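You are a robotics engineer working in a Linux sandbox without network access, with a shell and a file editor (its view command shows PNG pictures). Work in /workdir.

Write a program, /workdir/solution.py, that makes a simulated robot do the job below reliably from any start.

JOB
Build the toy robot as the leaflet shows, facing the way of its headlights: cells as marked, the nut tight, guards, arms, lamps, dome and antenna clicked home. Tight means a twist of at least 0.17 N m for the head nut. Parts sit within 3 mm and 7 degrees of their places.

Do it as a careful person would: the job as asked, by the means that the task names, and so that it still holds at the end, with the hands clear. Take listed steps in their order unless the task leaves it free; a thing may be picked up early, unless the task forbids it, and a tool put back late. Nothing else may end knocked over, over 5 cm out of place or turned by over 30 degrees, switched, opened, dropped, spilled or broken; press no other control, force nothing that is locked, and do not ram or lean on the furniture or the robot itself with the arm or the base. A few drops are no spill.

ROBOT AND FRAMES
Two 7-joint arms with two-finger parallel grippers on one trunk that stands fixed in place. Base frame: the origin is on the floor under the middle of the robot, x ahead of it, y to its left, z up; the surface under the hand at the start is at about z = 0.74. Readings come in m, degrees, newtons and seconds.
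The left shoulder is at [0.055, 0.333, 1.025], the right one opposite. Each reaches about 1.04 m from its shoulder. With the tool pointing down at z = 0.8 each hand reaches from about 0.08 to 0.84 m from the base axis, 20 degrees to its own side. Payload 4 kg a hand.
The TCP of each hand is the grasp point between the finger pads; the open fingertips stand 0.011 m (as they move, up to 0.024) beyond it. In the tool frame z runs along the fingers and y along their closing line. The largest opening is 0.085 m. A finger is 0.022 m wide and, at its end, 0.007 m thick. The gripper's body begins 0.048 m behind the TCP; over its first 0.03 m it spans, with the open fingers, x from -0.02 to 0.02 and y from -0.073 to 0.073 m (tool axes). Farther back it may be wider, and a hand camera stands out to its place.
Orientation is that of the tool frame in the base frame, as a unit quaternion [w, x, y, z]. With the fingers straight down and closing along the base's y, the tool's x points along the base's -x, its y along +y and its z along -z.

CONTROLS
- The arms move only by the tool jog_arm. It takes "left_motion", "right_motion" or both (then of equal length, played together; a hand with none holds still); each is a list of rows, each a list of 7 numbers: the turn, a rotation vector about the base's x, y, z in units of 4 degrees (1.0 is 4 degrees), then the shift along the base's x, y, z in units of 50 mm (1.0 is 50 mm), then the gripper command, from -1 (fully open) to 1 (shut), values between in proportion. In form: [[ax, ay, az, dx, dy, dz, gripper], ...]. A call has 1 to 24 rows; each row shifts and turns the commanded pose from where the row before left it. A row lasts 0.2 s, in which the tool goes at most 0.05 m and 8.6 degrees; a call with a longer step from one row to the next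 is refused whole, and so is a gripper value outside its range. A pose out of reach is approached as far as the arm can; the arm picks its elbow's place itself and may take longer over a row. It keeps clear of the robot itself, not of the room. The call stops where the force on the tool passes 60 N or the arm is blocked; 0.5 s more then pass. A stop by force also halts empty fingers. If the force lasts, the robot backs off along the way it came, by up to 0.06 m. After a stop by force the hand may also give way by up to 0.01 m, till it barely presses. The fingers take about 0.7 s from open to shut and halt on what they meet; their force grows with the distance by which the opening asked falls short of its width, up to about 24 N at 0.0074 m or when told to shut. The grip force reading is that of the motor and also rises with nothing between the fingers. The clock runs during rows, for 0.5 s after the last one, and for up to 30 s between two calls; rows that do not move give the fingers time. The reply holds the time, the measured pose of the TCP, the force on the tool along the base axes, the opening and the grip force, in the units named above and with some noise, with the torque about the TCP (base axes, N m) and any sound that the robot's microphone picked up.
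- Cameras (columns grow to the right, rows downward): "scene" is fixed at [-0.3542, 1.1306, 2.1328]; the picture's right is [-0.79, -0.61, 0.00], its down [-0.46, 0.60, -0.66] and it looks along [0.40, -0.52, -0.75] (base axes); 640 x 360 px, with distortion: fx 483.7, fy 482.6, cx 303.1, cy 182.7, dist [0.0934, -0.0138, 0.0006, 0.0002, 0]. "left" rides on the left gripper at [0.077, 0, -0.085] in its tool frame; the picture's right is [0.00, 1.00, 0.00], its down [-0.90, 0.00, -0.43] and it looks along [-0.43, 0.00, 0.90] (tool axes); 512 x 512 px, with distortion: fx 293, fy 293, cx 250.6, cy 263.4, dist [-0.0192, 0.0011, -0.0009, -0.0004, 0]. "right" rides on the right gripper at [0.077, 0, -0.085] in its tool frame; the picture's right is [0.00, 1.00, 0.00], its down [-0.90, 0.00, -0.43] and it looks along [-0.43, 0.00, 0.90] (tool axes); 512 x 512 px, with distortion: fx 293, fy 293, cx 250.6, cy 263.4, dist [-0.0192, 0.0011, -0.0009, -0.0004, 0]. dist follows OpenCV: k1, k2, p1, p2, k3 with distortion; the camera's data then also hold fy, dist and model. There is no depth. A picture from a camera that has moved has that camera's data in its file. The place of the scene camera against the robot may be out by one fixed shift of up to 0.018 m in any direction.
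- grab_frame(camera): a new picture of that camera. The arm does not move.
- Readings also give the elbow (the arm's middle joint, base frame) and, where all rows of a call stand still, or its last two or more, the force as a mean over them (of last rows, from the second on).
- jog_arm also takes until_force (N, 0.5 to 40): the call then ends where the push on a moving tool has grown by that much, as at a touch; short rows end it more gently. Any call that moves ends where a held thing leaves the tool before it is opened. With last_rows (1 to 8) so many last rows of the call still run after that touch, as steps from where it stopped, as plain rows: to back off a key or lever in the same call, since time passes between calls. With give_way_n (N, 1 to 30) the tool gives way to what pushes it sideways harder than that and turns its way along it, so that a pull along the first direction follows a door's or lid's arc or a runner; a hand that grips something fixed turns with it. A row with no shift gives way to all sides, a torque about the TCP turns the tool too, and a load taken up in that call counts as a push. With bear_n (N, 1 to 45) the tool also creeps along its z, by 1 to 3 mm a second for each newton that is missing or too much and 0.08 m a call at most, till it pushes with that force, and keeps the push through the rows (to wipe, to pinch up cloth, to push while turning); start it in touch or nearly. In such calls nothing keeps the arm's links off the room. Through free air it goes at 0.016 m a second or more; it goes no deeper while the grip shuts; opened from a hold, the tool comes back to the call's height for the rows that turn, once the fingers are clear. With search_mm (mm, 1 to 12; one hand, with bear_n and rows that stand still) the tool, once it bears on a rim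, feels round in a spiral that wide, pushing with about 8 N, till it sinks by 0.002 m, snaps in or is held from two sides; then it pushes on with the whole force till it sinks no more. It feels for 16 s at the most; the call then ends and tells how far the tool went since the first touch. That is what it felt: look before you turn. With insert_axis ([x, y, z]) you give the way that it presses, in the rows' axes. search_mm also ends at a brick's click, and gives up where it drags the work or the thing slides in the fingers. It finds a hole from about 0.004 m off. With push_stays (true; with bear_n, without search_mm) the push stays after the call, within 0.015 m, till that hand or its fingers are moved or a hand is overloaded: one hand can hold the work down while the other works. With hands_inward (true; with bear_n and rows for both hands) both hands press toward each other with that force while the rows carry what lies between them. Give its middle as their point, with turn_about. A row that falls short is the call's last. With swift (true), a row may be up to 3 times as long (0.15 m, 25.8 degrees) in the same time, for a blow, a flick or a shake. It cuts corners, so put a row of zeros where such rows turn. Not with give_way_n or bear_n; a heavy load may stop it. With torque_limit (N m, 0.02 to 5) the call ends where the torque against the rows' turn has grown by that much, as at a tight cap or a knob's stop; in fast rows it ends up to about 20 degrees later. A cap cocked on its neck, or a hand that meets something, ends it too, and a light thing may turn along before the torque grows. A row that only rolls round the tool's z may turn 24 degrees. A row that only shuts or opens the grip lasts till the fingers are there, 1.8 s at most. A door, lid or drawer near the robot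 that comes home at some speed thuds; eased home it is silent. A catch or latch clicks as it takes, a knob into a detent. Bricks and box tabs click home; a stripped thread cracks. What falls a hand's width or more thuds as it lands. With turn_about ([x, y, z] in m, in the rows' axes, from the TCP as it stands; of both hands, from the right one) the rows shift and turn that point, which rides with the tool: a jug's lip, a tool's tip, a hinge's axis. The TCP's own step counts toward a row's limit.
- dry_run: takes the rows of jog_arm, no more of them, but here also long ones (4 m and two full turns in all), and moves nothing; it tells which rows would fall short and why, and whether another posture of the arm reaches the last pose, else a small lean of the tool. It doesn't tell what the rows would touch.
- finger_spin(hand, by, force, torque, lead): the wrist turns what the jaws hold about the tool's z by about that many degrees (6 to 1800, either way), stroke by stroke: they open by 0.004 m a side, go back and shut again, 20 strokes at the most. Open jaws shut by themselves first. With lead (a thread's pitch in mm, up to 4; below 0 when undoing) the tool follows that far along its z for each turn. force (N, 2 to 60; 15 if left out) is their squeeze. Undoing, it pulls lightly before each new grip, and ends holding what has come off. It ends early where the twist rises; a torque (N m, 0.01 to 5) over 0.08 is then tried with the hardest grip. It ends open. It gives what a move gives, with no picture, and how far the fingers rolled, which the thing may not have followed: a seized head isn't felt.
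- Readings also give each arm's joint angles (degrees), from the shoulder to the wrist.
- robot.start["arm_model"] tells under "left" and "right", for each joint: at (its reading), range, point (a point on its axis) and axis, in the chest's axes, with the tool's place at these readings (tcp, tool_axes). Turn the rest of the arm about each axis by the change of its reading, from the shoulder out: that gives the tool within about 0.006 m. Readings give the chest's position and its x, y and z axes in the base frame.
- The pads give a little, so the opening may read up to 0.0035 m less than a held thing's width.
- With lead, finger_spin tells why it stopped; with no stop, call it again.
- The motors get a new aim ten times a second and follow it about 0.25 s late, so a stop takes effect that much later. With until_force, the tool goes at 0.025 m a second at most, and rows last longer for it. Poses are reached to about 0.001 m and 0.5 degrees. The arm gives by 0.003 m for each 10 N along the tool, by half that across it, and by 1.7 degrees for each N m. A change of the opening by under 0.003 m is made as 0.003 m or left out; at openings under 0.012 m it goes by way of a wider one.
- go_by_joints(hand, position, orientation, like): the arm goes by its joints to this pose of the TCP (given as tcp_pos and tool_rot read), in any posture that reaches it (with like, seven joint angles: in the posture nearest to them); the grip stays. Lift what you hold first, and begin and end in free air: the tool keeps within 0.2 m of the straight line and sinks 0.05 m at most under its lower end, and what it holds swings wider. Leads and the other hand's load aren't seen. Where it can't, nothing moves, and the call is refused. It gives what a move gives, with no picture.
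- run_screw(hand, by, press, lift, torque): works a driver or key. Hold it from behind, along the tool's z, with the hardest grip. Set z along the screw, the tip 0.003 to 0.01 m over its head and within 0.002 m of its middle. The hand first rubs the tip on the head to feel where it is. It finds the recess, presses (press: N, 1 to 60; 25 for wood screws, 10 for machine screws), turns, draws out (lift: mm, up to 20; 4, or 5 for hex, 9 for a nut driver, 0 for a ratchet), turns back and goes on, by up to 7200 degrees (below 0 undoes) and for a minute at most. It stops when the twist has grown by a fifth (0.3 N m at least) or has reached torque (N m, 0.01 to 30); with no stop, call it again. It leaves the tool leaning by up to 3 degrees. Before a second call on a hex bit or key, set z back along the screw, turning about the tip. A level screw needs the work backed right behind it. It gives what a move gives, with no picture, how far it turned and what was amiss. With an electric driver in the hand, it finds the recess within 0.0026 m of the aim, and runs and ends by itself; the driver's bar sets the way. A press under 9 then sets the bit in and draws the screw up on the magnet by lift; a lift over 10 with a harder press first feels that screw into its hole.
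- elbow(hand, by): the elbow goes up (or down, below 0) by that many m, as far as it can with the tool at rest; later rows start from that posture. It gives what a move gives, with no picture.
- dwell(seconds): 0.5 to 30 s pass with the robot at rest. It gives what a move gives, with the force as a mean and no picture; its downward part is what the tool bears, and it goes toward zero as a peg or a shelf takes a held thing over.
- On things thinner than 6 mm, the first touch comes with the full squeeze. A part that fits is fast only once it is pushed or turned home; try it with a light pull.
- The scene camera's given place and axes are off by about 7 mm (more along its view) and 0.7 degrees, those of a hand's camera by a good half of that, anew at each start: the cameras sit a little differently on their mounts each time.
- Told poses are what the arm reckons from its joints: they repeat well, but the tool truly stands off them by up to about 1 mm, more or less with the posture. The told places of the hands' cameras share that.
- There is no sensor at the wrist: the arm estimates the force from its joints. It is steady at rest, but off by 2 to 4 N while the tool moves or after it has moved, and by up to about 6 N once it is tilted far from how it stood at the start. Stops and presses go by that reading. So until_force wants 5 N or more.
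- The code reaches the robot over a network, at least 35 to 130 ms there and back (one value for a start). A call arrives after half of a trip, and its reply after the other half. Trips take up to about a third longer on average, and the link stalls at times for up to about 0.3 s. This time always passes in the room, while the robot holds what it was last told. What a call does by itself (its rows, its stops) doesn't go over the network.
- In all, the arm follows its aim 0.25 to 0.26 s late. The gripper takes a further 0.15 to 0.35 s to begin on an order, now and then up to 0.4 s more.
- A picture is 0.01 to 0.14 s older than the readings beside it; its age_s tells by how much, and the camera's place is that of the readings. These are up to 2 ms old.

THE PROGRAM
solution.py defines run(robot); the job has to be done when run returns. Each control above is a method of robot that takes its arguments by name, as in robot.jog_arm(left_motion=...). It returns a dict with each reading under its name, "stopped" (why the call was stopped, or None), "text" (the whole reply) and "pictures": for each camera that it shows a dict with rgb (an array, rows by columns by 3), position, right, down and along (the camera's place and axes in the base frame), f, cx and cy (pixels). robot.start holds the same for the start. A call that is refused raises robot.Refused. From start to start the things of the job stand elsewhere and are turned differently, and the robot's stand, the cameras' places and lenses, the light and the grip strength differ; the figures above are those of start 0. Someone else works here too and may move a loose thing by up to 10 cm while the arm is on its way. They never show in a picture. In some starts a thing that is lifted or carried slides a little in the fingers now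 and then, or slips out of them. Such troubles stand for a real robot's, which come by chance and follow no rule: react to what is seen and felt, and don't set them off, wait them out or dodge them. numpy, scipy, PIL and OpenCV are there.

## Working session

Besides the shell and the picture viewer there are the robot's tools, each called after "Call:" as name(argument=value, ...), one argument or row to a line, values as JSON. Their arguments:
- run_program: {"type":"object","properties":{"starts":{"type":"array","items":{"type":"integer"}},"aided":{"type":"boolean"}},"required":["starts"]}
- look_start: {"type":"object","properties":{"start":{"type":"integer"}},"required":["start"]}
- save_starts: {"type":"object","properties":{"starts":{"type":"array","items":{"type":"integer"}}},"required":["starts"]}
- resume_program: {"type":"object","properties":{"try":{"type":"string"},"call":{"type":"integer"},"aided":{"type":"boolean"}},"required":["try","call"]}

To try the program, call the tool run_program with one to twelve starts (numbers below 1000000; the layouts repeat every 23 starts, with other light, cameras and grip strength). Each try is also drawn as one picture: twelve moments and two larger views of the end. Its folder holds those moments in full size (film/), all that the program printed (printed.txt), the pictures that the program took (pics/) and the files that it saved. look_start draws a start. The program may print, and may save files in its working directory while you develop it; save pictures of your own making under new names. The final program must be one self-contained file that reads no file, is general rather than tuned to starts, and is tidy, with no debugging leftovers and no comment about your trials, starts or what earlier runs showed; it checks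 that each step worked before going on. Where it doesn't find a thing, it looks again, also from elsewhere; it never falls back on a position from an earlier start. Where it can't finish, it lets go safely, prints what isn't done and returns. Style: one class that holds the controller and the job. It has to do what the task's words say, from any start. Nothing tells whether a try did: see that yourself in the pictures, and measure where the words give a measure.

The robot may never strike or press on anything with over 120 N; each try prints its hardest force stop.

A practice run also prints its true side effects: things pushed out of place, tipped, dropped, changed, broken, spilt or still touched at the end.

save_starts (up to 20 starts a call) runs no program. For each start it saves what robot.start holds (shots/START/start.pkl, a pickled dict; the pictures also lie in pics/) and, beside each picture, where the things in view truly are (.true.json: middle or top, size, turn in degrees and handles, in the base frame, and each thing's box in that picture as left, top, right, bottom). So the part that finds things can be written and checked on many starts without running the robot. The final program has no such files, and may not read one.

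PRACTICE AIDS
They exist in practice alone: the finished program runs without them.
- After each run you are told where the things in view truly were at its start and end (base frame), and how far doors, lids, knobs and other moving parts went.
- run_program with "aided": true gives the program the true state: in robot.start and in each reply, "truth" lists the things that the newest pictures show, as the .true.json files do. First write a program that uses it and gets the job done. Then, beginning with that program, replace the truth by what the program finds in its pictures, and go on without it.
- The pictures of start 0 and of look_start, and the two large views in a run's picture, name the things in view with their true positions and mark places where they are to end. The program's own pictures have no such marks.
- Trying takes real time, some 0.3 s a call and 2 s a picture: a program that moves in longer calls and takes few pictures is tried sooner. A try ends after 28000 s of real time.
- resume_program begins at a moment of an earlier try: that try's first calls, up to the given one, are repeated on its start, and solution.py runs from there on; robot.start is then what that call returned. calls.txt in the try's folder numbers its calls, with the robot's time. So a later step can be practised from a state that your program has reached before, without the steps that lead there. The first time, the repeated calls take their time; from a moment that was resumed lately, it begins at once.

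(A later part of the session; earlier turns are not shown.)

```bash
cd /workdir; cat src/g_fit.py src/h_find.py
```

```text
# ---------------------------------------------------------------- fitting shapes to edges

def bystanders(view, shape, T, bodies):
    """Those of the bodies, and the fingers, that may hide a shape or lie right behind it."""
    eye = view.camera[:3, 3]
    centre = moved(T, shape.centre) - eye
    spread = lambda radius, to: np.degrees(np.arcsin(min(1.0, radius / np.linalg.norm(to))))
    near = []
    for other, place in list(bodies) + [(view.fingers, view.tool)]:
        to = moved(place, other.centre) - eye
        if other is not shape or place is not T:
            if angle(centre, to) < spread(shape.radius, centre) + spread(other.radius, to):
                near.append((other, place))
    return near


def edge_places(view, edge, pixels, reach):
    """Where the picture has an edge across from each outline point, and how far to trust it."""
    steps = np.arange(-reach - 2.5, reach + 2.6, 0.5)
    along = edge.normal[:, ::-1] * (1, -1)
    grid = pixels[:, None] + steps[:, None] * edge.normal[:, None]
    profile = sum(cv2.remap(view.image, (grid + k * along[:, None]).astype(np.float32), None, cv2.INTER_CUBIC,
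                            borderMode=cv2.BORDER_REPLICATE).astype(np.float32) for k in (-1, 0, 1)) / 3
    slope = np.linalg.norm(profile[:, 6:-2] - profile[:, 2:-6], axis=2) / 2
    low, here, high = slope[:, :-2], slope[:, 1:-1], slope[:, 2:]
    first, second = (colour_index(view, side) for side in (profile[:, :-10], profile[:, 10:]))
    a, b = edge.materials[:, :1], edge.materials[:, 1:]
    suits = COLOUR_FITS[first, a] * COLOUR_FITS[second, b]
    suits = suits * np.where(a == b, 0.5, 1 - 0.8 * np.maximum(COLOUR_FITS[first, b] * (b > 0), COLOUR_FITS[second, a] * (a > 0)))
    merit = (here >= low) & (here >= high)
    merit = merit * here ** 2 / (here ** 2 + 36) * (0.05 + suits)
    rows = np.arange(len(pixels))
    best = rows, np.argmax(merit * here ** 0.25 * np.exp(-0.5 * (steps[5:-5] / reach) ** 2), axis=1)
    shifts = steps[5:-5][best[1]] + 0.25 * (low - high)[best] / np.minimum((low - 2 * here + high)[best], -1e-6)
    trust = np.minimum(1.0, 2.5 * merit[best]) * np.where(edge.plain, 1.0, 0.4)
    return pixels + np.clip(shifts, -reach - 1, reach + 1)[:, None] * edge.normal, trust


def sighting(view, shape, T, bodies, reach):
    """The outline of a shape in a view, matched to the picture's edges."""
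    size = view.focal[0] * shape.radius / np.linalg.norm(moved(T, shape.centre) - view.camera[:3, 3])
    edge = outline(view, shape, T, bystanders(view, shape, T, bodies), np.clip(size / 25, 1.2, 3.5))
    if edge is not None:
        edge.found, edge.trust = edge_places(view, edge, project(view, moved(T, edge.points))[0], reach)
    return edge


def evidence(view, edge, T, reach):
    """Normal equations for nudging T; the camera may be off by the view's slack (metres)."""
    world = moved(T, edge.points)
    pixels, depth = project(view, world)
    miss = np.sum((edge.found - pixels) * edge.normal, axis=1)
    slope = np.c_[edge.normal * view.focal, -np.sum(edge.normal * (pixels - view.centre), axis=1)]
    slope = slope / depth[:, None] @ view.camera[:3, :3].T
    camera = np.c_[slope, np.cross(world - view.camera[:3, 3], slope)] * view.slack * (1, 1, 1, 2, 2, 2)
    swelling = 0.2 * np.diff(edge.materials == 0, axis=1) * np.where(edge.materials[:, :1] == 0, -1, 1)
    J = np.c_[slope, np.cross(world - T[:3, 3], slope), camera, swelling]
    weight = edge.trust / (1 + (miss / (0.2 + 0.3 * reach)) ** 2) ** 2
    weight = weight / (0.4 ** 2 * (1 + weight.sum() / 120))
    H, b = J.T @ (J * weight[:, None]), J.T @ (weight * miss)
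    through = H[:6, 6:] @ np.linalg.inv(H[6:, 6:] + np.eye(7))
    return H[:6, :6] - through @ H[6:, :6], b[:6] - through @ b[6:], np.minimum(1, 2 * edge.trust) * (np.abs(miss) < 1.2)


def certainty(metres, degrees, frame=None, lever=np.zeros(3)):
    """The information matrix of spreads along, and about, the axes of a frame at the end of a lever."""
    spread = np.r_[np.broadcast_to(metres, 3), np.radians(np.broadcast_to(degrees, 3))]
    carried = np.eye(6)
    carried[:3, 3:] = np.cross(np.eye(3), lever).T
    carried = carried if frame is None else np.kron(np.eye(2), frame[:3, :3].T) @ carried
    return carried.T @ np.diag(spread ** -2.0) @ carried


def fit(shape, guess, prior, views, bodies, reaches=(5, 3, 2, 1.5), start=None):
    """The pose near the guess that suits the views, and the share of its outline that they bear out."""
    T = guess if start is None else start
    H, matched = prior, []
    for reach in reaches:
        edges = [(view, sighting(view, shape, T, bodies, reach)) for view in views]
        for _ in range(3):
            H, b, matched = prior, prior @ offset(guess, T), []
            for view, edge in edges:
                if edge is not None:
                    more_H, more_b, good = evidence(view, edge, T, reach)
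                    H, b, matched = H + more_H, b + more_b, matched + list(good)
            T = nudged(T, np.linalg.solve(H, b))
    return Record(T=T, information=H, seen=len(matched), match=np.sum(matched) / max(len(matched), 1))


def clearly_best(first, others, margin):
    """The first fit, unless another matches better by a margin."""
    return max([first] + [other for other in others if other.match > first.match + margin], key=lambda found: found.match)


def calibrate(views, landmarks, reaches):
    """Corrects the views and the landmarks: for each hand, its camera's mount and the bias of its readings."""
    hands = {hand: 12 * i for i, hand in enumerate(HANDS)}
    first = 12 * len(HANDS)
    prior = linalg.block_diag(*[certainty(4 * MM, 0.6), certainty(0.6 * MM, 1e-3)] * len(HANDS), *[m.prior for m in landmarks])
    guesses = [mark.T for mark in landmarks]
    mounts = {view.hand: inverse(view.tool) @ view.camera for view in views}
    biases = {view.hand: nudged(np.eye(4), offset(view.tool, view.told)) for view in views}
    for reach in reaches:
        bodies = [(mark.shape, mark.T) for mark in landmarks]
        pairs = [(view, k, sighting(view, *body, bodies, reach)) for view in views for k, body in enumerate(bodies)]
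        pairs += [(view, None, sighting(view, view.fingers, view.tool, [], reach)) for view in views]
        for _ in range(3):
            H, b = prior, prior @ np.concatenate(
                [np.r_[offset(MOUNT, mounts[hand]), offset(np.eye(4), biases[hand])] for hand in HANDS]
                + [offset(guess, mark.T) for guess, mark in zip(guesses, landmarks)])
            for view, k, edge in pairs:
                if edge is None:
                    continue
                T = view.tool if k is None else landmarks[k].T
                more_H, more_b, _ = evidence(view, edge, T, reach)
                link, carried = np.zeros((6, len(b))), np.eye(6)
                carried[:3, 3:] = np.cross(T[:3, 3] - view.camera[:3, 3], np.eye(3))
                link[:, hands[view.hand]:][:, :6] = -carried @ np.kron(np.eye(2), view.tool[:3, :3])
                if k is not None:
                    link[:3, hands[view.hand] + 6:][:, :3] = -np.eye(3)
                    link[:, first + 6 * k:][:, :6] = np.eye(6)
                H, b = H + link.T @ more_H @ link, b + link.T @ more_b
            steps = iter(np.linalg.solve(H, b).reshape(-1, 6))
            for hand in HANDS:
                mounts[hand], biases[hand] = nudged(mounts[hand], next(steps)), nudged(biases[hand], next(steps))
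            for mark in landmarks:
                mark.T = nudged(mark.T, next(steps))
            for view in views:
                view.tool = shift(biases[view.hand][:3, 3]) @ view.told
                view.camera = view.tool @ mounts[view.hand]
    return mounts, {hand: bias[:3, 3] for hand, bias in biases.items()}


# ---------------------------------------------------------------- finding things on the bench

SIDES = [np.eye(4), turn(0, 90), turn(0, -90), turn(1, 90), turn(1, -90), turn(0, 180)]
ROUND = 24


def kind_of(name, key, spins, count=1, lies=()):
    """A part's telling material, how many turns about z leave it the same, and the sides that it often lies on."""
    return Record(name=name, shape=SHAPES[name], key=MATERIAL[key], spins=spins, count=count,
                  lies=[SIDES[k] for k in (0, *lies)])


KINDS = {row[0]: kind_of(*row) for row in (
    ("base", "grey", 1), ("torso", "blue", 1), ("cover", "blue", 2), ("head", "grey", 1), ("guard", "red", 2, 2),
    ("panel", "cream", 1), ("antenna", "red", ROUND), ("waist ring", "black", ROUND), ("arm", "black", 1, 2, (1, 2)),
    ("cell", "navy", ROUND, 2, (1,)), ("dome", "orange", ROUND), ("backpack", "gold", 1, 1, (1, 2, 3, 4)),
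    ("neck ring", "brass", ROUND), ("nut", "brass", ROUND, 1, (1, 5)), ("claw", "red", 1, 2),
    ("green lamp", "green", ROUND, 1, (1,)), ("red lamp", "red", ROUND, 1, (1,)))}
# Turns that leave a part's outline the same, but not its face; and those that leave it wholly the same.
TWINS = {"base": turn(2, 180), "torso": turn(2, 180), "head": turn(2, 180), "backpack": shift(0, 0, 0.05) @ turn(0, 180)}
REVERSIBLE = {"waist ring": shift(0, 0, 0.0178) @ turn(0, 180), "neck ring": shift(0, 0, 0.012) @ turn(0, 180),
              "claw": shift(0, 0, 0.012) @ turn(0, 180)}
HOMES = {"panel": shift(np.r_[PANEL_SLOT, 0] * MM) @ turn(2, 180), "antenna": shift(np.r_[ANTENNA_BLOCK, 0] * MM)}
BENCH = np.array([(-0.183, -0.61), (0.34, 0.58)])


def lookup(view, points, table):
    """The entries of a picture-sized table under world points; zero out of view."""
    pixels, depth = project(view, points)
    pixels[depth < 0.02] = -9
    return cv2.remap(table, np.clip(pixels, -9, 999).astype(np.float32), None, cv2.INTER_NEAREST)


def uncovered(view, bodies):
    """The pixels that show neither the fingers nor one of the bodies."""
    size = view.image.shape[1::-1]
    free = render(view, list(bodies) + [(view.fingers, view.tool)], np.r_[0, 0, size], 2).face < 0
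    return cv2.erode(cv2.resize(free.astype(np.float32), size, interpolation=cv2.INTER_NEAREST), np.ones((3, 3)))


def on_bench(view, mat):
    """The pixels that look at the part of the table where things may lie."""
    size = view.image.shape[1::-1]
    pixels = np.stack(np.meshgrid(np.arange(1.5, size[0], 4), np.arange(1.5, size[1], 4)), axis=-1)
    local = moved(inverse(mat), at_height(view, pixels, TABLE_TOP))[..., :2]
    return cv2.resize(np.float32(np.all((local > BENCH[0]) & (local < BENCH[1]), axis=-1)), size)


def best_border(views, places, inside, outside):
    """The place that has wood on the outside of a border and none on its inside."""
    score = np.zeros(len(places))
    for view in views:
        wood = (cv2.blur(COLOUR_FITS[view.tones, MATERIAL["wood"]], (3, 3)) + 1) * uncovered(view, [])
        for k in range(0, len(places), 4000):
            within, beyond = (lookup(view, moved(places[k:k + 4000], side), wood) for side in (inside, outside))
            score[k:k + 4000] += np.sum((beyond - within) * (within * beyond > 0), axis=1)
    return places[np.argmax(score)]


def grid_of(xs, ys, z, yaws):
    x, y, yaw = np.reshape(np.meshgrid(xs, ys, yaws), (3, -1))
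    places = turn(2, yaw)
    places[:, :3, 3] = np.c_[x, y, np.full(len(x), z)]
    return places


def border(half_x, half_y, count):
    """Points along a rectangle's four sides."""
    corners = oblong(half_x, half_y)
    points = np.linspace(corners, np.roll(corners, -1, axis=0), count + 2)[1:-1].reshape(-1, 2)
    return np.c_[points, np.zeros(len(points))] * MM


def find_mat(views):
    places = grid_of(np.arange(0.3, 0.68, 0.008), np.arange(-0.14, 0.26, 0.008), MAT_TOP, (-3, -1.5, 0, 1.5, 3))
    guess = best_border(views, places, border(131, 421, 12), border(149, 439, 12))
    return fit(MAT, guess, certainty((0.01, 0.01, 1e-4), (0.02, 0.02, 2)), views, [], (8, 4, 2))


def find_leaflet(views, mat):
    card = turn(1, -65) @ shift(0.15, 0, 0)
    inside, outside = (moved(card, border(150 + d, 220 + d, 8)) for d in (-12, 12))
    places = mat @ grid_of(np.arange(0.1, 0.46, 0.012), np.arange(-0.5, 0.5, 0.012), TABLE_TOP - MAT_TOP, np.arange(-42, 43, 4))
    guess = best_border(views, places, inside, outside)
    return fit(LEAFLET, guess, certainty((0.01, 0.01, 0.001), (0.1, 0.1, 3)), views, [], (8, 5, 3))


def floor_under(mat, points):
    local = moved(inverse(mat), points)
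    return np.where(np.all(np.abs(local[..., :2]) < np.multiply(MAT_HALF, MM), axis=-1), MAT_TOP, TABLE_TOP)


def standing(shape, orientation, spot):
    """A shape in the given orientation with its middle over a spot and its lowest point on it."""
    R = orientation[:3, :3]
    return pose(spot - np.r_[(R @ shape.middle)[:2], np.min(shape.corners @ R[2])], R)


def settled(shape, T, mat):
    """The pose in which a part comes to rest below T, and how sure that makes it; over the mat's edge it tips."""
    middle = moved(T, shape.middle)
    local = moved(inverse(mat), middle)
    beyond = np.abs(local[:2]) - np.multiply(MAT_HALF, MM)
    edge = mat @ turn(2, 90 * np.argmax(beyond) + 180 * (local[np.argmax(beyond)] < 0))
    tips = np.arange(0, 33, 2) if -2 * MM < beyond.max() < shape.radius else np.zeros(1)
    tipped = shift(middle) @ edge @ turn(1, tips) @ inverse(edge)
    tipped[:, :3, 3] = middle
    tipped = tipped @ shift(-middle) @ T
    points = moved(tipped, shape.cloud)
    lift = np.max(floor_under(mat, points) - points[..., 2], axis=1)
    best = np.argmin(lift + 1e-5 * tips)
    level = np.ptp(floor_under(mat, points[best] + 2 * MM * np.sign(points[best] - middle))) == 0
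    prior = certainty((0.01, 0.01, 3e-4), (1.0, 1.0, 20)) if level else certainty((0.01, 0.01, 0.003), (4, 10, 20), edge)
    return shift(0, 0, lift[best]) @ tipped[best], prior


def likelihood(shape, T, views):
    """How the colours bear a pose out: the area (in square cm) that agrees less that which doesn't, and its share."""
    total = area = 1e-9
    for view in views:
        box = window(view, shape, T, 1)
        if box is not None:
            drawn = render(view, [(shape, T)], box)
            part = np.s_[box[1]:box[3], box[0]:box[2]]
            weight = (drawn.face >= 0) * view.free[part] * (100 * project(view, T[:3, 3])[1] / view.focal[0]) ** 2
            total += np.sum(weight * COLOUR_ODDS[view.tones[part], drawn.materials[drawn.face]]) / 3
            area += weight.sum()
    return total, total / area


def hot_spots(kind, views, mat):
    """Places on the bench that show a part's telling colour, the likeliest first."""
    shape, step = kind.shape, 4 * MM
    x, y = np.meshgrid(*[np.arange(*ends, step) for ends in BENCH.T])
    points = moved(mat, np.stack([x, y, np.full(x.shape, min(abs(shape.middle[2]), 0.03) + 2 * MM)], axis=-1))
    heat = sum(lookup(v, points, np.maximum(COLOUR_ODDS[v.tones, kind.key] - 1, 0) * v.free) for v in views)
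    heat = heat / np.maximum(sum(lookup(v, points, v.free) for v in views), 1)
    size = min(shape.radius, 0.06) / step
    heat = cv2.GaussianBlur(heat, (0, 0), 0.45 * size)
    peaks = (heat == ndimage.maximum_filter(heat, int(1.5 * size))) & (heat > 0.08 * heat.max() + 0.01)
    return points[peaks][np.argsort(-heat[peaks])]


def guesses_at(kind, spot, views, mat, sides):
    """A part on each side and in each heading, slid about a spot to where its colours suit best; best first."""
    shape, spins = kind.shape, kind.spins
    size = min(shape.radius, 0.075)
    scale, half, slide = size / 15, 22, 12
    offsets = np.moveaxis(np.mgrid[-half - slide:half + slide + 1, -half - slide:half + slide + 1], 0, -1)
    points = spot + scale * np.stack([offsets[..., 1], -offsets[..., 0], 0 * offsets[..., 0]], axis=-1)
    merit = lambda v: lookup(v, points[half:-half, half:-half], v.free).mean() / np.linalg.norm(v.camera[:3, 3] - spot) ** 2
    layers = []
    for view in sorted(views, key=merit)[-2:]:
        eye = view.camera[:3, 3]
        overhead = Record(camera=pose(eye, turn(0, 180)), focal=np.full(2, (eye[2] - spot[2]) / scale),
                          centre=half + (eye - spot)[:2] * (1, -1) / scale)
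        odds = {m: lookup(view, points, COLOUR_ODDS[view.tones, m] * view.free) for m in np.unique(shape.materials)}
        layers.append((overhead, odds))
    guesses = []
    for side in sides:
        upright = abs(side[2, 2]) > 0.5
        for yaw in np.arange(0, 360 / (spins if upright else 1), 15):
            T = standing(shape, turn(2, yaw) @ side, np.r_[spot[:2], floor_under(mat, spot)])
            score = 0
            for overhead, odds in layers:
                drawn = render(overhead, [(shape, T)], np.array([0, 0, 2 * half + 1, 2 * half + 1]))
                materials = drawn.materials[drawn.face]
                score = score + sum(cv2.matchTemplate(odds[m], np.float32(materials == m), cv2.TM_CCORR) for m in odds)
            row, column = np.unravel_index(np.argmax(score), score.shape)
            guesses.append((score.max(), shift((column - slide) * scale, (slide - row) * scale, 0) @ T))
    return [T for _, T in sorted(guesses, key=lambda guess: -guess[0])]


def difference(kind, A, B):
    """The angle between two poses of a part, where turns that leave it the same don't count."""
    spins = kind.spins
    if spins == ROUND:
        return angle(A[:3, 2], B[:3, 2])
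    return min(apart(A @ turn(2, 360 * k / spins), B)[1] for k in range(spins))


def judged(kind, guess, prior, views, bodies, reaches=(4, 2.5, 1.5)):
    """A fit with its colour evidence and its merit, which is near 1 for a true find."""
    found = fit(kind.shape, guess, prior, views, bodies, reaches)
    area, fill = likelihood(kind.shape, found.T, views)
    found.merit = (found.match + fill) / 1.6
    found.score = max(area, 0) * found.merit ** 2
    return found


def contrast(views, shape, T, rivals, bodies):
    """The colour evidence for and against a shape at T, from the pixels that would differ with the rivals in its stead."""
    gains = [np.zeros(0)]
    for view in views:
        box = window(view, shape, T, 4)
        if box is not None:
            others = bystanders(view, shape, T, bodies) + [(view.fingers, view.tool)]
            this, that = (drawn.materials[drawn.face] for drawn in (render(view, some + others, box) for some in ([(shape, T)], rivals)))
            differ = ndimage.binary_erosion(this != that, np.ones((2, 2)))
            fits = COLOUR_FITS[view.tones[box[1]:box[3], box[0]:box[2]][differ]]
            fits[:, MATERIAL["other"]] = np.maximum(fits[:, MATERIAL["mat"]], fits[:, MATERIAL["wood"]])
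            gains.append(fits[np.arange(len(fits)), this[differ]] - fits[np.arange(len(fits)), that[differ]])
    gains = np.concatenate(gains)
    return gains[gains > 0].sum(), -gains[gains < 0].sum()


def socket_proof(T, views):
    """Evidence that the backpack's socket, a dark spot, is at the end where T has it."""
    total = 0.0
    for view, (sign, end) in itertools.product(views, ((1, T), (-1, T @ TWINS["backpack"]))):
        spots = moved(end, np.c_[np.r_[circle(1.5, 6), np.zeros((1, 2)), circle(6.5, 8)], np.full(15, 50)] * MM)
        to_eye = view.camera[:3, 3] - spots[6]
        size = view.focal[0] * 6.4 * MM * (end[:3, 2] @ to_eye) / (to_eye @ to_eye)
        grey = lookup(view, spots[None], np.float32(view.image.sum(2)) * view.free)[0]
        if size > 2 and grey.min() > 0:
            total += sign * np.clip(0.78 - grey[:7].min() / np.median(grey[7:]), -0.2, 0.3) * (size - 2) * 2
    return total


def twin_proof(kind, T, views, bodies):
    """Evidence that a part is as at T, not as its twin; it is plain beyond 1 or -1."""
    if kind.name == "backpack":
        return socket_proof(T, views)
    return np.subtract(*contrast(views, kind.shape, T, [(kind.shape, T @ TWINS[kind.name])], bodies)) / 150


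def identify(kind, spot, views, bodies, mat, sides, known=()):
    """The pose at a spot that the views bear out best, and whether it is plain; their free pixels must be marked."""
    twin = TWINS.get(kind.name, REVERSIBLE.get(kind.name, np.eye(4)))
    differs = lambda A, B: min(difference(kind, A, B), difference(kind, A @ twin, B)) > 35
    rivals = list(known)
    for T in guesses_at(kind, spot, views, mat, sides)[:40]:
        if len(rivals) < 5 and all(differs(T, other) for other in rivals):
            rivals.append(T)
    fits = [judged(kind, *settled(kind.shape, T, mat), views, bodies) for T in rivals]
    best = max(fits, key=lambda found: found.score)
    best.lead = best.score / max([found.score for found in fits if differs(found.T, best.T)] + [1e-9])
    if kind.name in TWINS:
        proof = twin_proof(kind, best.T, views, bodies)
        if proof < 0:
            lead, best = best.lead, judged(kind, *settled(kind.shape, best.T @ twin, mat), views, bodies)
            best.lead = lead
        best.lead = min(best.lead, 1 + 0.25 * abs(proof))
    elif kind.name in REVERSIBLE and best.T[2, 2] < -0.5:
        best.T = best.T @ twin
    best.plain = best.lead > 1.25
    return best


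def on_seat(shape, seat, depth, views, bodies):
    """The pose at or over a seat that the views bear out best, and the share of the colours that shows it there."""
    fits = []
    for up in np.r_[0, np.arange(4 * MM, min(depth + 3 * MM, 0.024), 4 * MM), np.arange(0.024, depth + 3 * MM, 7 * MM)]:
        found = fit(shape, shift(up * UP) @ seat, certainty((0.0007, 0.0007, 0.004), (2, 2, 3)), views, bodies, (4, 2.5, 1.5))
        pro, contra = contrast(views, shape, found.T, [], bodies)
        found.share, found.evidence = pro / (pro + contra + 1e-9), pro + contra
        found.merit = found.match + found.share - 0.08 * (apart(found.T, seat)[0] > 2.5 * MM) - 2 / np.sqrt(found.seen + 1)
        fits.append(found)
        if up == 0 and found.match > 0.75 and found.share > 0.9:
            break
    return max(fits, key=lambda found: found.merit)


def mark_free(views, bodies, mat):
    for view in views:
        view.free = uncovered(view, bodies) * on_bench(view, mat)


def search(kind, views, bodies, mat, sides):
    """The best find of a part anywhere on the bench, among what the bodies leave uncovered."""
    mark_free(views, bodies, mat)
    best = Record(merit=0, plain=False)
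    for spot in hot_spots(kind, views, mat)[:5]:
        if best.merit < 0.85:
            best = max(best, identify(kind, spot, views, bodies, mat, sides), key=lambda found: found.merit)
    return best
```

```bash
cd /workdir; cat src/i_room.py
```

```text
# ---------------------------------------------------------------- room for the arms

HOVER = 0.018
RELIEF_STEP, RELIEF_LOW, RELIEF_SIZE = 1.5 * MM, np.array([-0.05, -0.8]), (760, 1150)
MARGINS = ((1.5, 0.8), (4.5, 1.8), (9.0, 2.5), (18.0, 6.0))
FINGER_FINES, BODY_FINES = (np.inf, 0.7, 0.2, 0.0), (np.inf, np.inf, 0.8, 0.3)
PARKS = {"left": pose((0.40, 0.57, 1.09), downward(-150)), "right": pose((0.44, -0.30, 1.09), downward(180))}
VIAS = np.array([pose((x, y, z), downward(180)) for x in (0.3, 0.42, 0.56) for y in np.arange(-0.25, 0.56, 0.16) for z in (0.96, 1.1)])


def relief_cells(points):
    cells = ((points[..., :2] - RELIEF_LOW.astype(np.float32)) / RELIEF_STEP + 0.5).astype(np.int32)
    return np.ravel_multi_index((cells[..., 0], cells[..., 1]), RELIEF_SIZE, mode="clip")


def room_round(mat, bodies, joints, floor):
    """The height of all that stands about, once for each margin (sideways, upwards) of the hand and once for the
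    arm's links; the places of the two arms; and the floor under which a hand doesn't travel."""
    heights = np.full(RELIEF_SIZE, TABLE_TOP, np.float32)
    pixels = lambda corners: np.int32((moved(mat, np.c_[corners, np.zeros(4)])[:, 1::-1] - RELIEF_LOW[::-1]) / RELIEF_STEP + 0.5)
    wall = oblong(1.5, 0.5) - (0, 0.5 - BENCH[0, 1])
    cv2.fillConvexPoly(heights, pixels(oblong(*MAT_HALF) * MM), MAT_TOP)
    cv2.fillConvexPoly(heights, pixels(wall), 2.0)
    points = np.concatenate([moved(T, shape.cloud) for shape, T in bodies])
    np.maximum.at(heights.reshape(-1), relief_cells(points), points[:, 2].astype(np.float32))
    disc = lambda radius: cv2.getStructuringElement(cv2.MORPH_ELLIPSE, (2 * round(radius * MM / RELIEF_STEP) + 1,) * 2)
    links = cv2.fillConvexPoly(cv2.dilate(heights, np.ones_like(disc(55))) + 0.055, pixels(wall + (0, 0.11)), 2.0)
    return Record(layers=[cv2.dilate(heights, disc(sideways)) + upwards * MM for sideways, upwards in MARGINS], links=links,
                  floor=floor, arms={hand: skeleton(hand, joints[hand])[0] for hand in HANDS})


def strain(room, hand, joints):
    """How awkward postures are; infinite where the arm may not go."""
    points = skeleton(hand, np.nan_to_num(joints))
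    spare = np.minimum(joints - JOINT_LOW, JOINT_HIGH - joints) - (0, 0, 0, 3, 0, 0, 0)
    allowed = (spare.min(1) > 2) & (points[:, 2, 1] < 0.62) & (points[:, 2, 2] > 1.12) & (points[:, 5, 0] > 0.17)
    allowed &= np.all(points[:, :5, 2] > room.links.take(relief_cells(points[:, :5])), axis=1)
    allowed &= cdist(points.reshape(-1, 3), room.arms[OTHER[hand]]).reshape(len(points), -1).min(1) > 0.16
    cramped = np.sum(np.maximum(1 - spare / (30, 30, 30, 20, 30, 18, 40), 0) ** 2, axis=1)
    return np.where(allowed, cramped + 3 * np.maximum(1 - np.abs(joints[:, 5]) / 30, 0) ** 2, np.inf)


def reach_cost(room, hand, tools):
    return strain(room, hand, postures(hand, tools))


def hand_boxes(narrow, wide):
    """Boxes (x, y, z ranges in mm, the side of +y) that hold the fingers, and the rest, between two openings."""
    near, far, tip = narrow / MM / 2, wide / MM / 2, finger_tip(narrow) / MM
    fingers = [((-11, 11), (near, far + 6.7), (tip - 37.5, tip)), ((-9, 9), (far + 6, far + 13), (tip - 38, tip - 6))]
    body = [((-19, 19), (near, far + 18), (tip - 60, tip - 38)), ((-14, 14), (far + 18, far + 31), (-60, tip - 44)),
            ((-20, 20), (0, 40), (-98, -48)), ((-14, 14), (40, max(62, far + 31)), (-95, -57)),
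            ((-37, 37), (0, 30), (-180, -95)), ((-55, -37), (0, 15), (-120, -79)), ((37, 97), (0, 15), (-115, -80)),
            ((0, 80), (0, 47), (-158, -135)), ((-44, 44), (0, 44), (-350, -180))]
    return np.array(fingers), np.array(body)


def box_points(boxes, spacings):
    """Points all over the boxes and their mirror images."""
    points = []
    for box, spacing in zip(boxes, spacings):
        grid = np.stack(np.meshgrid(*[np.linspace(*ends, int(np.ptp(ends) / spacing) + 2) for ends in box]), -1).reshape(-1, 3)
        points.append(grid[np.any((grid[..., None] == box) & (box != 0), axis=(1, 2))])
    points = np.concatenate(points)
    return np.float32(np.r_[points, points * (1, -1, 1)] * MM)


@functools.cache
def hand_probes(narrow, wide):
    """Point sets of the hand with their fines; the first sets are few, to refuse most poses quickly."""
    fingers, body = hand_boxes(narrow, wide)
    fingers, body = box_points(fingers, (6, 8)), box_points(body, (13, 14, 14, 14, 16, 14, 14, 18, 32))
    return [(fingers[::7], FINGER_FINES[:1]), (body[::11], BODY_FINES[:2]), (fingers, FINGER_FINES), (body, BODY_FINES)]


def hand_points(*widths):
    """Points of the hand for the openings that span the given ones."""
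    return np.concatenate([points for points, _ in hand_probes(round(min(widths), 3), round(max(widths), 3))[2:]])


def crowding(room, probes, tools):
    """The fines for tool poses that come near to something; infinite where they touch it."""
    cost = np.zeros(len(tools))
    for points, fines in probes:
        alive = np.flatnonzero(np.isfinite(cost))
        for chunk in np.array_split(alive, 1 + len(alive) * len(points) // 200000):
            world = moved(np.float32(tools[chunk]), points)
            cells = relief_cells(world)
            for heights, fine in zip(room.layers, fines):
                cost[chunk] += np.where(np.any(world[..., 2] < heights.take(cells), axis=1), fine, 0)
    return cost


def unobstructed(room, points, tools):
    """Whether points that ride with the tool keep a wide margin at each of its poses, and stay over the floor."""
    world = moved(np.float32(tools), np.float32(points))
    return np.all(world[..., 2] > np.maximum(room.layers[-1].take(relief_cells(world)), room.floor) + 6 * MM, axis=1)


def exits(room, hand, tool, points, widest):
    """Poses in the open that lie in a straight line from a tool pose, with their costs; the cheapest first."""
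    directions = [UP, -tool[:3, 2]] + [slope(yaw, descent) for yaw in range(0, 360, 45) for descent in (-55, -15)]
    lengths = np.arange(25) * 0.01
    options = []
    for k, direction in enumerate(directions):
        line = np.array([shift(length * direction) @ tool for length in lengths])
        cost = np.cumsum(crowding(room, [(points, (4, 0.4, 0.05))], line) + 0.03) + 0.2 * (k > 0)
        reach = reach_cost(room, hand, line)
        cost += np.where(lengths > 0, reach, min(reach[0], 2)) + np.cumsum(np.isinf(reach)) * 0.3
        free = np.flatnonzero(unobstructed(room, widest, line) & np.isfinite(cost) & (lengths >= 0.04 * (k > 0)))
        options += [(cost[i], line[i]) for i in free[:1 if k else None:5]]
    return sorted(options, key=lambda option: option[0])[:8]


def route(room, hand, joints, start, goal, loads):
    """Legs of tool poses: out into the open, across, and in to the goal; None if there is no way. The loads are
    the points that ride with the tool on these three stretches."""
    outs, backs = exits(room, hand, start, *loads[:2]), exits(room, hand, goal, loads[2], loads[1])
    if not outs or not backs or np.isinf(reach_cost(room, hand, goal)[0]):
        return None
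    vias = postures(hand, VIAS)
    vias[:, 6] = (joints[6] + postures(hand, goal)[0, 6]) / 2
    vias = vias[np.isfinite(strain(room, hand, vias))]
    nodes = np.nan_to_num(np.r_[[follow(hand, joints, between(start, tool, 0.03))[-1] for _, tool in outs],
                                postures(hand, [tool for _, tool in backs]), vias[unobstructed(room, loads[1], forward(hand, vias)[0])]])
    places = forward(hand, nodes)[0][:, :3, 3]
    weights = cdist(places, places) + cdist(nodes, nodes, "chebyshev") / 300 + 0.2
    tolls = np.add.outer([cost for cost, _ in outs], [cost for cost, _ in backs])

    @functools.cache
    def leg(first, last):
        tools = sweep(hand, nodes[first], nodes[last])
        if unobstructed(room, loads[1][::2], tools).all():
            track = follow(hand, nodes[first], tools)
            if np.isfinite(strain(room, hand, track)[min(4, len(track) - 1):]).all() and np.abs(track[-1] - nodes[last]).max() < 100:
                return list(tools)
        weights[first, last] = np.inf
        return None

    for _ in range(400):
        lengths, before = dijkstra(weights, indices=range(len(outs)), return_predecessors=True)
        totals = lengths[:, len(outs):len(outs) + len(backs)] + tolls
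        if np.isinf(totals.min()):
            break
        out, back = np.unravel_index(np.argmin(totals), totals.shape)
        chain = [len(outs) + back]
        while chain[0] != out:
            chain.insert(0, before[out, chain[0]])
        legs = [leg(first, last) for first, last in zip(chain, chain[1:])]
        if all(legs):
            return [between(start, outs[out][1], 0.014), *legs, between(backs[back][1], goal, 0.012)]
    return None


def viewpoints(room, hand, point, distance, directions):
    """Tool poses that show a point from a distance, and what they cost; best when seen along one of the directions."""
    tools = downward(*np.reshape(np.meshgrid(np.arange(0, 360, 15), (0, 12, 24, 36)), (2, -1)))
    sights = (tools @ turn(1, 8) @ MOUNT)[:, :3, 2]
    tools[:, :3, 3] = point - distance * sights - tools[:, :3, :3] @ MOUNT[:3, 3]
    astray = angle(sights[:, None], np.reshape(directions, (-1, 3))).min(1)
    return tools, np.where(unobstructed(room, hand_points(0.085), tools), reach_cost(room, hand, tools) + (astray / 20) ** 2, np.inf)


# ---------------------------------------------------------------- ways to hold a part

def pinch(axis, width, spans, cost=0.0, middle=0.0):
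    """Pads that close along an axis on a patch, given by its ranges (mm) along the two other axes."""
    ranges = [*spans[:axis], (middle, middle), *spans[axis:]]
    patch = np.stack(np.meshgrid(*[np.linspace(*ends, int(np.ptp(ends) / 2) + 1) for ends in ranges]), -1).reshape(-1, 3)
    frame = shift(patch.mean(0) * MM) @ (turn(2, 90), np.eye(4), turn(0, 90))[axis]
    return Record(frame=frame, width=width * MM, patch=moved(inverse(frame), patch * MM), cost=cost)


def rolled(grip, degrees, width, cost):
    """A pinch turned about the part's x axis."""
    return Record(frame=grip.frame @ turn(0, degrees), width=width * MM, patch=grip.patch, cost=cost)


ROUGH = 1.5  # the cost of a pinch that is only good for moving a part on the mat
BELLOWS, FLANKS = pinch(1, 16.9, ((13, 52), (10.6, 10.6))), pinch(1, 23, ((-26, 26), (0, 13)))
LAMP = [pinch(1, 14.4, ((0, 0), (0, 12))), pinch(2, 19.3, ((-4, 4), (-4, 4)), ROUGH, 9.65)]
PINCHES = {
    "guard": [FLANKS, pinch(2, 13, ((-24, 24), (-11, 11)), ROUGH, 6.5)] + [rolled(FLANKS, a, 25.9, ROUGH) for a in (-20, 20)],
    "cell": [pinch(2, 50, ((-9, 9), (-9, 9))), pinch(1, 25.6, ((0, 0), (-23, 23)), ROUGH)],
    "cover": [pinch(0, 66, ((-38, 38), (0, 21))), pinch(2, 34, ((-14, 14), (-14, 14)), ROUGH, 17)],
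    "waist ring": [pinch(1, 45.5, ((0, 0), (0, 18))), pinch(2, 17.8, ((-16, 16), (-16, 16)), ROUGH, 8.9)],
    "torso": [pinch(0, 46, ((-34, 34), (51, 68))), pinch(2, 68, ((-22, 22), (-36, 36)), ROUGH, 34)],
    "backpack": [pinch(1, 36, ((-6, 6), (0, 50))), pinch(0, 29, ((-14, 14), (0, 50)), ROUGH, 4.5)],
    "panel": [pinch(0, 4, ((-26, 26), (30, 54))), pinch(1, 52, ((-2, 2), (20, 54)), ROUGH)],
    "neck ring": [pinch(1, 33.4, ((0, 0), (0, 12))), pinch(2, 12, ((-12, 12), (-12, 12)), ROUGH, 6)],
    "head": [pinch(0, 46, ((-22, 22), (0, 38))), pinch(2, 43.8, ((-12, 12), (-12, 12)), ROUGH, 21.9)],
    "nut": [pinch(1, 24.6, ((0, 0), (4, 17))), pinch(2, 17.3, ((-6, 6), (-6, 6)), ROUGH, 8.65)],
    "arm": [BELLOWS, pinch(1, 17.8, ((54, 73), (1, 10)), 0.8)] + [rolled(BELLOWS, a, 16.9, 1.2) for a in (-90, -68, -45, -22, 22, 45, 68)],
    "claw": [pinch(1, 18, ((-9, 6), (0, 12))), pinch(1, 32, ((22, 22), (0, 12)), ROUGH), pinch(2, 12, ((-9, 30), (-9, 9)), ROUGH, 6)],
    "antenna": [pinch(1, 13.5, ((0, 0), (12, 28))), pinch(1, 10, ((0, 0), (85, 89)), 0.8)],
    "dome": [pinch(1, 41.6, ((0, 0), (0, 21)))],
    "green lamp": LAMP, "red lamp": LAMP}


def openings(width):
    """A roomy and a tight opening of the fingers round a part."""
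    return min(width + 11 * MM, 0.085), max(width + 5.5 * MM, 13 * MM)


@functools.cache
def holds(name, index):
    """Tool poses in a part's frame for one of its pinches, and their costs."""
    grip, shape = PINCHES[name][index], SHAPES[name]
    tip = finger_tip(grip.width)
    fingers, body = hand_boxes(grip.width + 0.6 * MM, grip.width + 2 * MM)
    boxes = np.r_[fingers + [(-1.5, 1.5), (0, 0), (0, 1.5)], body[:7] + [(-4, 4), (-3, 4), (-4, 4)]] * MM
    cloud = shape.cloud[::1 + len(shape.cloud) // 1200]
    tools, costs = [], []
    pitches, flips = range(0, 360, 9), (0, 180)
    if KINDS[name].spins == ROUND:
        pitches, flips = ((0, 7.5), flips) if abs(grip.frame[2, 1]) > 0.5 else (pitches, (0,))
    for pitch, flip in itertools.product(pitches, flips):
        spun = turn(1, pitch) @ turn(2, flip)
        patch = moved(spun.T, grip.patch)[:, ::2]
        step = max(2 * MM, np.ptp(patch[:, 0]) / 14)
        across = step * np.arange(np.ceil((patch[:, 0].min() - 6 * MM) / step), (patch[:, 0].max() + 6 * MM) / step)
        deep = np.arange(patch[:, 1].min() + 3.2 * MM, min(patch[:, 1].max() + 5 * MM, patch[:, 1].min() + 45 * MM), 1.5 * MM)
        tips = np.stack(np.meshgrid(across, deep), -1).reshape(-1, 2)
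        inside = np.abs(patch - tips[:, None] + (0, 18.75 * MM))
        cover = np.clip(np.min((11 * MM, 18.75 * MM) - inside, axis=2) / (3.5 * MM), 0, 1)
        size = cover.sum(1) * (2 if np.ptp(grip.patch, axis=0)[::2].min() < 5 * MM else 0.3)
        tips, cover, size = tips[size > 3], cover[size > 3], size[size > 3]
        centre = cover @ patch / cover.sum(1, keepdims=True)
        lever = np.linalg.norm(centre - moved(inverse(grip.frame @ spun), shape.middle)[::2], axis=1)
        cost = grip.cost + 8 / size + lever / (40 * MM) + (np.abs(centre[:, 0] - tips[:, 0]) / (9 * MM)) ** 2
        if name == "arm":
            cost += 2 * (inverse(grip.frame @ spun)[0, 3] < tips[:, 0])  # the fingers would hide its socket
        local = moved(inverse(grip.frame @ spun), cloud)
        places = np.c_[tips[:, 0], np.zeros(len(tips)), tips[:, 1] - tip]
        for box in boxes:
            points = local[(np.abs(local[:, 1]) > box[1, 0]) & (np.abs(local[:, 1]) < box[1, 1])]
            x, z = (points[:, k] - places[:, k:k + 1] for k in (0, 2))
            cost[np.any((x > box[0, 0]) & (x < box[0, 1]) & (z > box[2, 0]) & (z < box[2, 1]), axis=1)] = np.inf
        tools += [grip.frame @ spun @ shift(place) for place in places[cost < 4.5]]
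        costs += list(cost[cost < 4.5])
    return np.reshape(tools, (-1, 4, 4)), np.array(costs)


def alike(kind, T):
    """The poses in which a part looks as it does at T; a round one has one with a level y axis."""
    spins = kind.spins
    start = np.degrees(np.arctan2(T[2, 1], T[2, 0])) if spins == ROUND and abs(T[2, 2]) < 0.998 else 0
    return T @ turn(2, start + np.arange(spins) * 360 / spins)


def nearest_alike(kind, T, reference):
    """Of the poses in which a part looks as it does at T, the one nearest to a reference."""
    roll, pitch = heading(inverse(T) @ reference), 360 / kind.spins
    return T @ turn(2, roll if kind.spins == ROUND else pitch * round(roll / pitch))


def backed_off(tool, distance):
    """The tool moved along the direction nearest to up in which open fingers slide off what they held."""
    along = UP - 0.15 * tool[:3, 2] * (abs(tool[2, 1]) > 0.7)
    return shift(distance * unit(along - tool[:3, 1] * (along @ tool[:3, 1]))) @ tool


def lean_cost(up_in_tool):
    lean = np.degrees(np.arccos(np.clip(-up_in_tool, -1, 1)))
    return np.where(lean < 93, 0.35 * np.minimum(lean / 30, (lean / 30) ** 2), np.inf)


def station_costs(room, tools, width, opening, rise):
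    """For each hand, the cost of standing at each tool pose and of coming down to it from a height."""
    flat = tools.reshape(-1, 4, 4)
    cost = lean_cost(flat[:, 2, 2])
    alive = np.flatnonzero(np.isfinite(cost))
    cost[alive] += crowding(room, hand_probes(width, opening), flat[alive])
    alive = np.flatnonzero(np.isfinite(cost))
    costs = np.full((len(HANDS), len(flat)), np.inf)
    for k, hand in enumerate(HANDS if len(alive) else ()):
        costs[k, alive] = cost[alive] + sum(reach_cost(room, hand, shift(up * UP) @ flat[alive]) for up in (0, rise))
    return costs.reshape((len(HANDS),) + tools.shape[:-2])


def best_move(part, room, T, goals, fines, rise, exact=False):
    """The cheapest way to take a part at T and leave it at one of the goals, which have fines. Holds like those
    that have failed on it cost more. An exact move needs a sure pinch, and one along its axis for the nut."""
    def costs_at(tools, width, rise):
        costs = station_costs(room, tools, width, openings(width)[1], rise)
        for hand, failed in part.shunned:
            costs[HANDS.index(hand)] += np.exp(-np.sum((tools[..., :3, :3] - failed[:3, :3]) ** 2, axis=(2, 3)) / 0.3)
        return costs

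    kind, starts, best = part.kind, alike(part.kind, T), Record(cost=np.inf)
    for index, grip in enumerate(PINCHES[kind.name]):
        if exact and grip.cost == ROUGH:
            break
        tools, costs = holds(kind.name, index)
        bound = costs + sum(lean_cost((tools[:, :3, 2] @ places[:, 2, :3].T).min(1)) for places in (starts, goals))
        if exact and kind.name == "nut":
            bound[(tools[:, 2, 2] > -0.999) | (np.abs(tools[:, 0, 3]) > 0.1 * MM)] = np.inf
        for batch in np.array_split(np.argsort(bound), 1 + len(bound) * len(goals) // 1500):
            batch = batch[bound[batch] < min(best.cost - 0.25, 99)]
            put = costs_at(goals @ tools[batch, None], grip.width, rise) + fines - fines.min()
            batch, put = batch[np.isfinite(put).any((0, 2))], put[:, np.isfinite(put).any((0, 2))]
            get = costs_at(starts @ tools[batch, None], grip.width, 0.06)
            total = costs[batch] + get.min(2) + put.min(2)
            if total.min(initial=np.inf) < best.cost:
                k, g = np.unravel_index(np.argmin(total), total.shape)
                best = Record(cost=total[k, g], hand=HANDS[k], width=grip.width, hold=tools[batch[g]],
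                              start=starts[np.argmin(get[k, g])], goal=np.argmin(put[k, g]))
    best.cost += fines.min()
    if np.isfinite(best.cost):
        best.goal, (roomy, tight) = goals[best.goal], openings(best.width)
        crowds = [crowding(room, hand_probes(best.width, w), (best.start @ best.hold)[None])[0] for w in (roomy, tight)]
        best.opening = roomy if crowds[0] <= crowds[1] + 0.3 else tight
    return best


def free_spot(room):
    """A roomy place on the mat that both hands reach well."""
    on_mat = cv2.distanceTransform(np.uint8(np.abs(room.layers[0] - MAT_TOP) < 3 * MM), cv2.DIST_L2, 3)[::4, ::4] * RELIEF_STEP
    space = cv2.distanceTransform(np.uint8(room.layers[0] < MAT_TOP + 3 * MM), cv2.DIST_L2, 3)[::4, ::4] * RELIEF_STEP
    xy = RELIEF_LOW + RELIEF_STEP * np.moveaxis(np.indices(RELIEF_SIZE)[:, ::4, ::4], 0, -1)
    merit = 3 * np.minimum(on_mat, 0.05) + np.minimum(space, 0.11) - 0.15 * np.linalg.norm(xy - (0.42, 0.05), axis=-1)
    return np.r_[xy[np.unravel_index(np.argmax(merit), merit.shape)], MAT_TOP]


def rights_itself(shape, rest, axis, degrees):
    """Whether a part that is tipped from a rest about one of its axes falls back into it."""
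    R = (rest @ turn(axis, np.array([degrees, degrees + 6 * np.sign(degrees)])))[:, 2, :3]
    return np.diff(np.max(R @ (shape.middle - shape.corners).T, axis=1))[0] > 0


def landings(kind, sides, spot, price):
    """Sets of poses in which a part may be let go to rest on one of the sides at a spot, and their fines, which
    include the price of that rest; level ones come first, then tipped ones."""
    for side in sides:
        count = 1 if kind.spins == ROUND and abs(side[2, 2]) > 0.5 else 6
        rests = [standing(kind.shape, turn(2, 360 * k / count) @ side, spot) for k in range(count)]
        rests = [(rest, fine) for rest, fine in zip(rests, map(price, rests)) if np.isfinite(fine)]
        for degrees in (0, 18, 30) if rests else ():
            tips = [turn(axis, a) for axis in (0, 1) for a in (-degrees, degrees) if rights_itself(kind.shape, side, axis, a)]
            options = [(shift(drop * UP) @ standing(kind.shape, variant @ tip, spot), fine + drop / (6 * MM))
                       for rest, fine in rests for variant in (alike(kind, rest)[::2] if kind.spins == ROUND else [rest])
                       for tip in (tips if degrees else [np.eye(4)]) for drop in (0, 3 * MM, 7 * MM)]
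            if options:
                yield tuple(map(np.array, zip(*options)))


def side_of(T):
    """The side on which a part at T lies."""
    return min(SIDES, key=lambda side: angle(side[2, :3], T[2, :3]))


def best_stopover(part, room, spot, direct, onward):
    """The cheapest way to set a part down at a spot, from where the onward cost is less than the direct one; if the
    part can't be stood upright, it is brought a step nearer to that."""
    kind, side = part.kind, side_of(part.T)
    if kind.name in HOMES:
        return Record(cost=np.inf)
    choices = [landings(kind, SIDES[:1], spot, lambda rest: cost if (cost := onward(rest)) < direct - 1.5 else np.inf)]
    if side is not SIDES[0] and np.isinf(direct):
        sides = SIDES[1:2] if kind.spins == ROUND else SIDES[1:5] if side is SIDES[5] else [side] + SIDES[1:5]
        choices.append(landings(kind, sides, spot, lambda rest: min(onward(rest), 8)))
    for goals, fines in itertools.chain(*choices):
        move = best_move(part, room, part.T, goals, fines, 0.06)
        if np.isfinite(move.cost):
            return move
    return Record(cost=np.inf)


def best_press(room, top):
    """The hand and the tool pose in which the shut fingers press best on the origin of a level frame, with their
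    tip or with one of its long edges."""
    leans, slides = np.reshape(np.meshgrid((0, -15, 15, -28, 28, -36, 36, -45, 45), (0, -4, 4, -8, 8, -11, 11)), (2, -1))
    contacts = [turn(0, lean) @ shift(slide * MM, -6 * MM * np.sign(lean), -finger_tip(0)) for lean, slide in zip(leans, slides)]
    tools = top @ downward(np.arange(0, 360, 15))[:, None] @ contacts
    costs = station_costs(room, shift(5 * MM * UP) @ tools, 0.0, 0.0, 0.04) + np.abs(leans) / 40 + (slides / 10) ** 2
    k, *best = np.unravel_index(np.argmin(costs), costs.shape)
    return Record(cost=costs.min(), hand=HANDS[k], tool=tools[tuple(best)])


# ---------------------------------------------------------------- the leaflet's steps

def leaflet_step(label, name, parent, place, depth, proud=2.5, click=None, drop=0, gate=0, tip=0):
    """A part's seat on its parent, how deep it goes in and how proud of the seat it may stop (mm); at what height to
    press for its click; how far it may fall into the seat; from how far aside it must come."""
    return Record(label=label, kind=KINDS[name], parent=parent, seat=shift(np.multiply(place, MM)) @ turn(1, tip), depth=depth * MM,
                  proud=proud * MM, click=click and click * MM, drops=np.unique(np.linspace(0, drop, 4)) * MM, gate=gate * MM)


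STEPS = [
    leaflet_step("left guard", "guard", "base", (0, 57, 40), 8, 4, click=13),
    leaflet_step("right guard", "guard", "base", (0, -57, 40), 8, 4, click=13),
    leaflet_step("right cell", "cell", "base", (0, -23, 41), 12, drop=6, tip=90),
    leaflet_step("left cell", "cell", "base", (0, 23, 41), 12, drop=6, tip=-90),
    leaflet_step("cover", "cover", "base", (0, 0, 40), 178),
    leaflet_step("waist ring", "waist ring", "base", (0, 0, 74), 144),
    leaflet_step("torso", "torso", "base", (0, 0, 92), 126, drop=9),
    leaflet_step("backpack", "backpack", "torso", (-42.5, 0, 12), 38),
    leaflet_step("panel", "panel", "torso", (25.5, 0, 12), 38, drop=20),
    leaflet_step("neck ring", "neck ring", "base", (0, 0, 160), 58),
    leaflet_step("head", "head", "base", (0, 0, 172), 46),
    leaflet_step("nut", "nut", "head", (0, 0, 38), 8, 9),
    leaflet_step("left arm", "arm", "torso", (0, 52, 44), 14, 8, click=22, gate=10),
    leaflet_step("right arm", "arm", "torso", (0, -52, 44), 14, 8, click=22, gate=-10),
    leaflet_step("left claw", "claw", "left arm", (64.7, 0, 10), 13),
    leaflet_step("right claw", "claw", "right arm", (64.7, 0, 10), 13),
    leaflet_step("green lamp", "green lamp", "head", (0, 37, 23.2), 8, 4.5, click=19.3),
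    leaflet_step("red lamp", "red lamp", "head", (0, -37, 23.2), 8, 4.5, click=19.3),
    leaflet_step("dome", "dome", "head", (0, 0, 38), 18, 5, click=34),
    leaflet_step("antenna", "antenna", "backpack", (0, 0, 37), 11.5, 5, click=93)]


def seats(step, parent):
    """The poses in which a part may be let go at its step, and their fines."""
    return (np.concatenate([shift(drop * UP) @ alike(step.kind, parent @ step.seat) for drop in step.drops]),
            np.repeat(step.drops, step.kind.spins) / (12 * MM))
```

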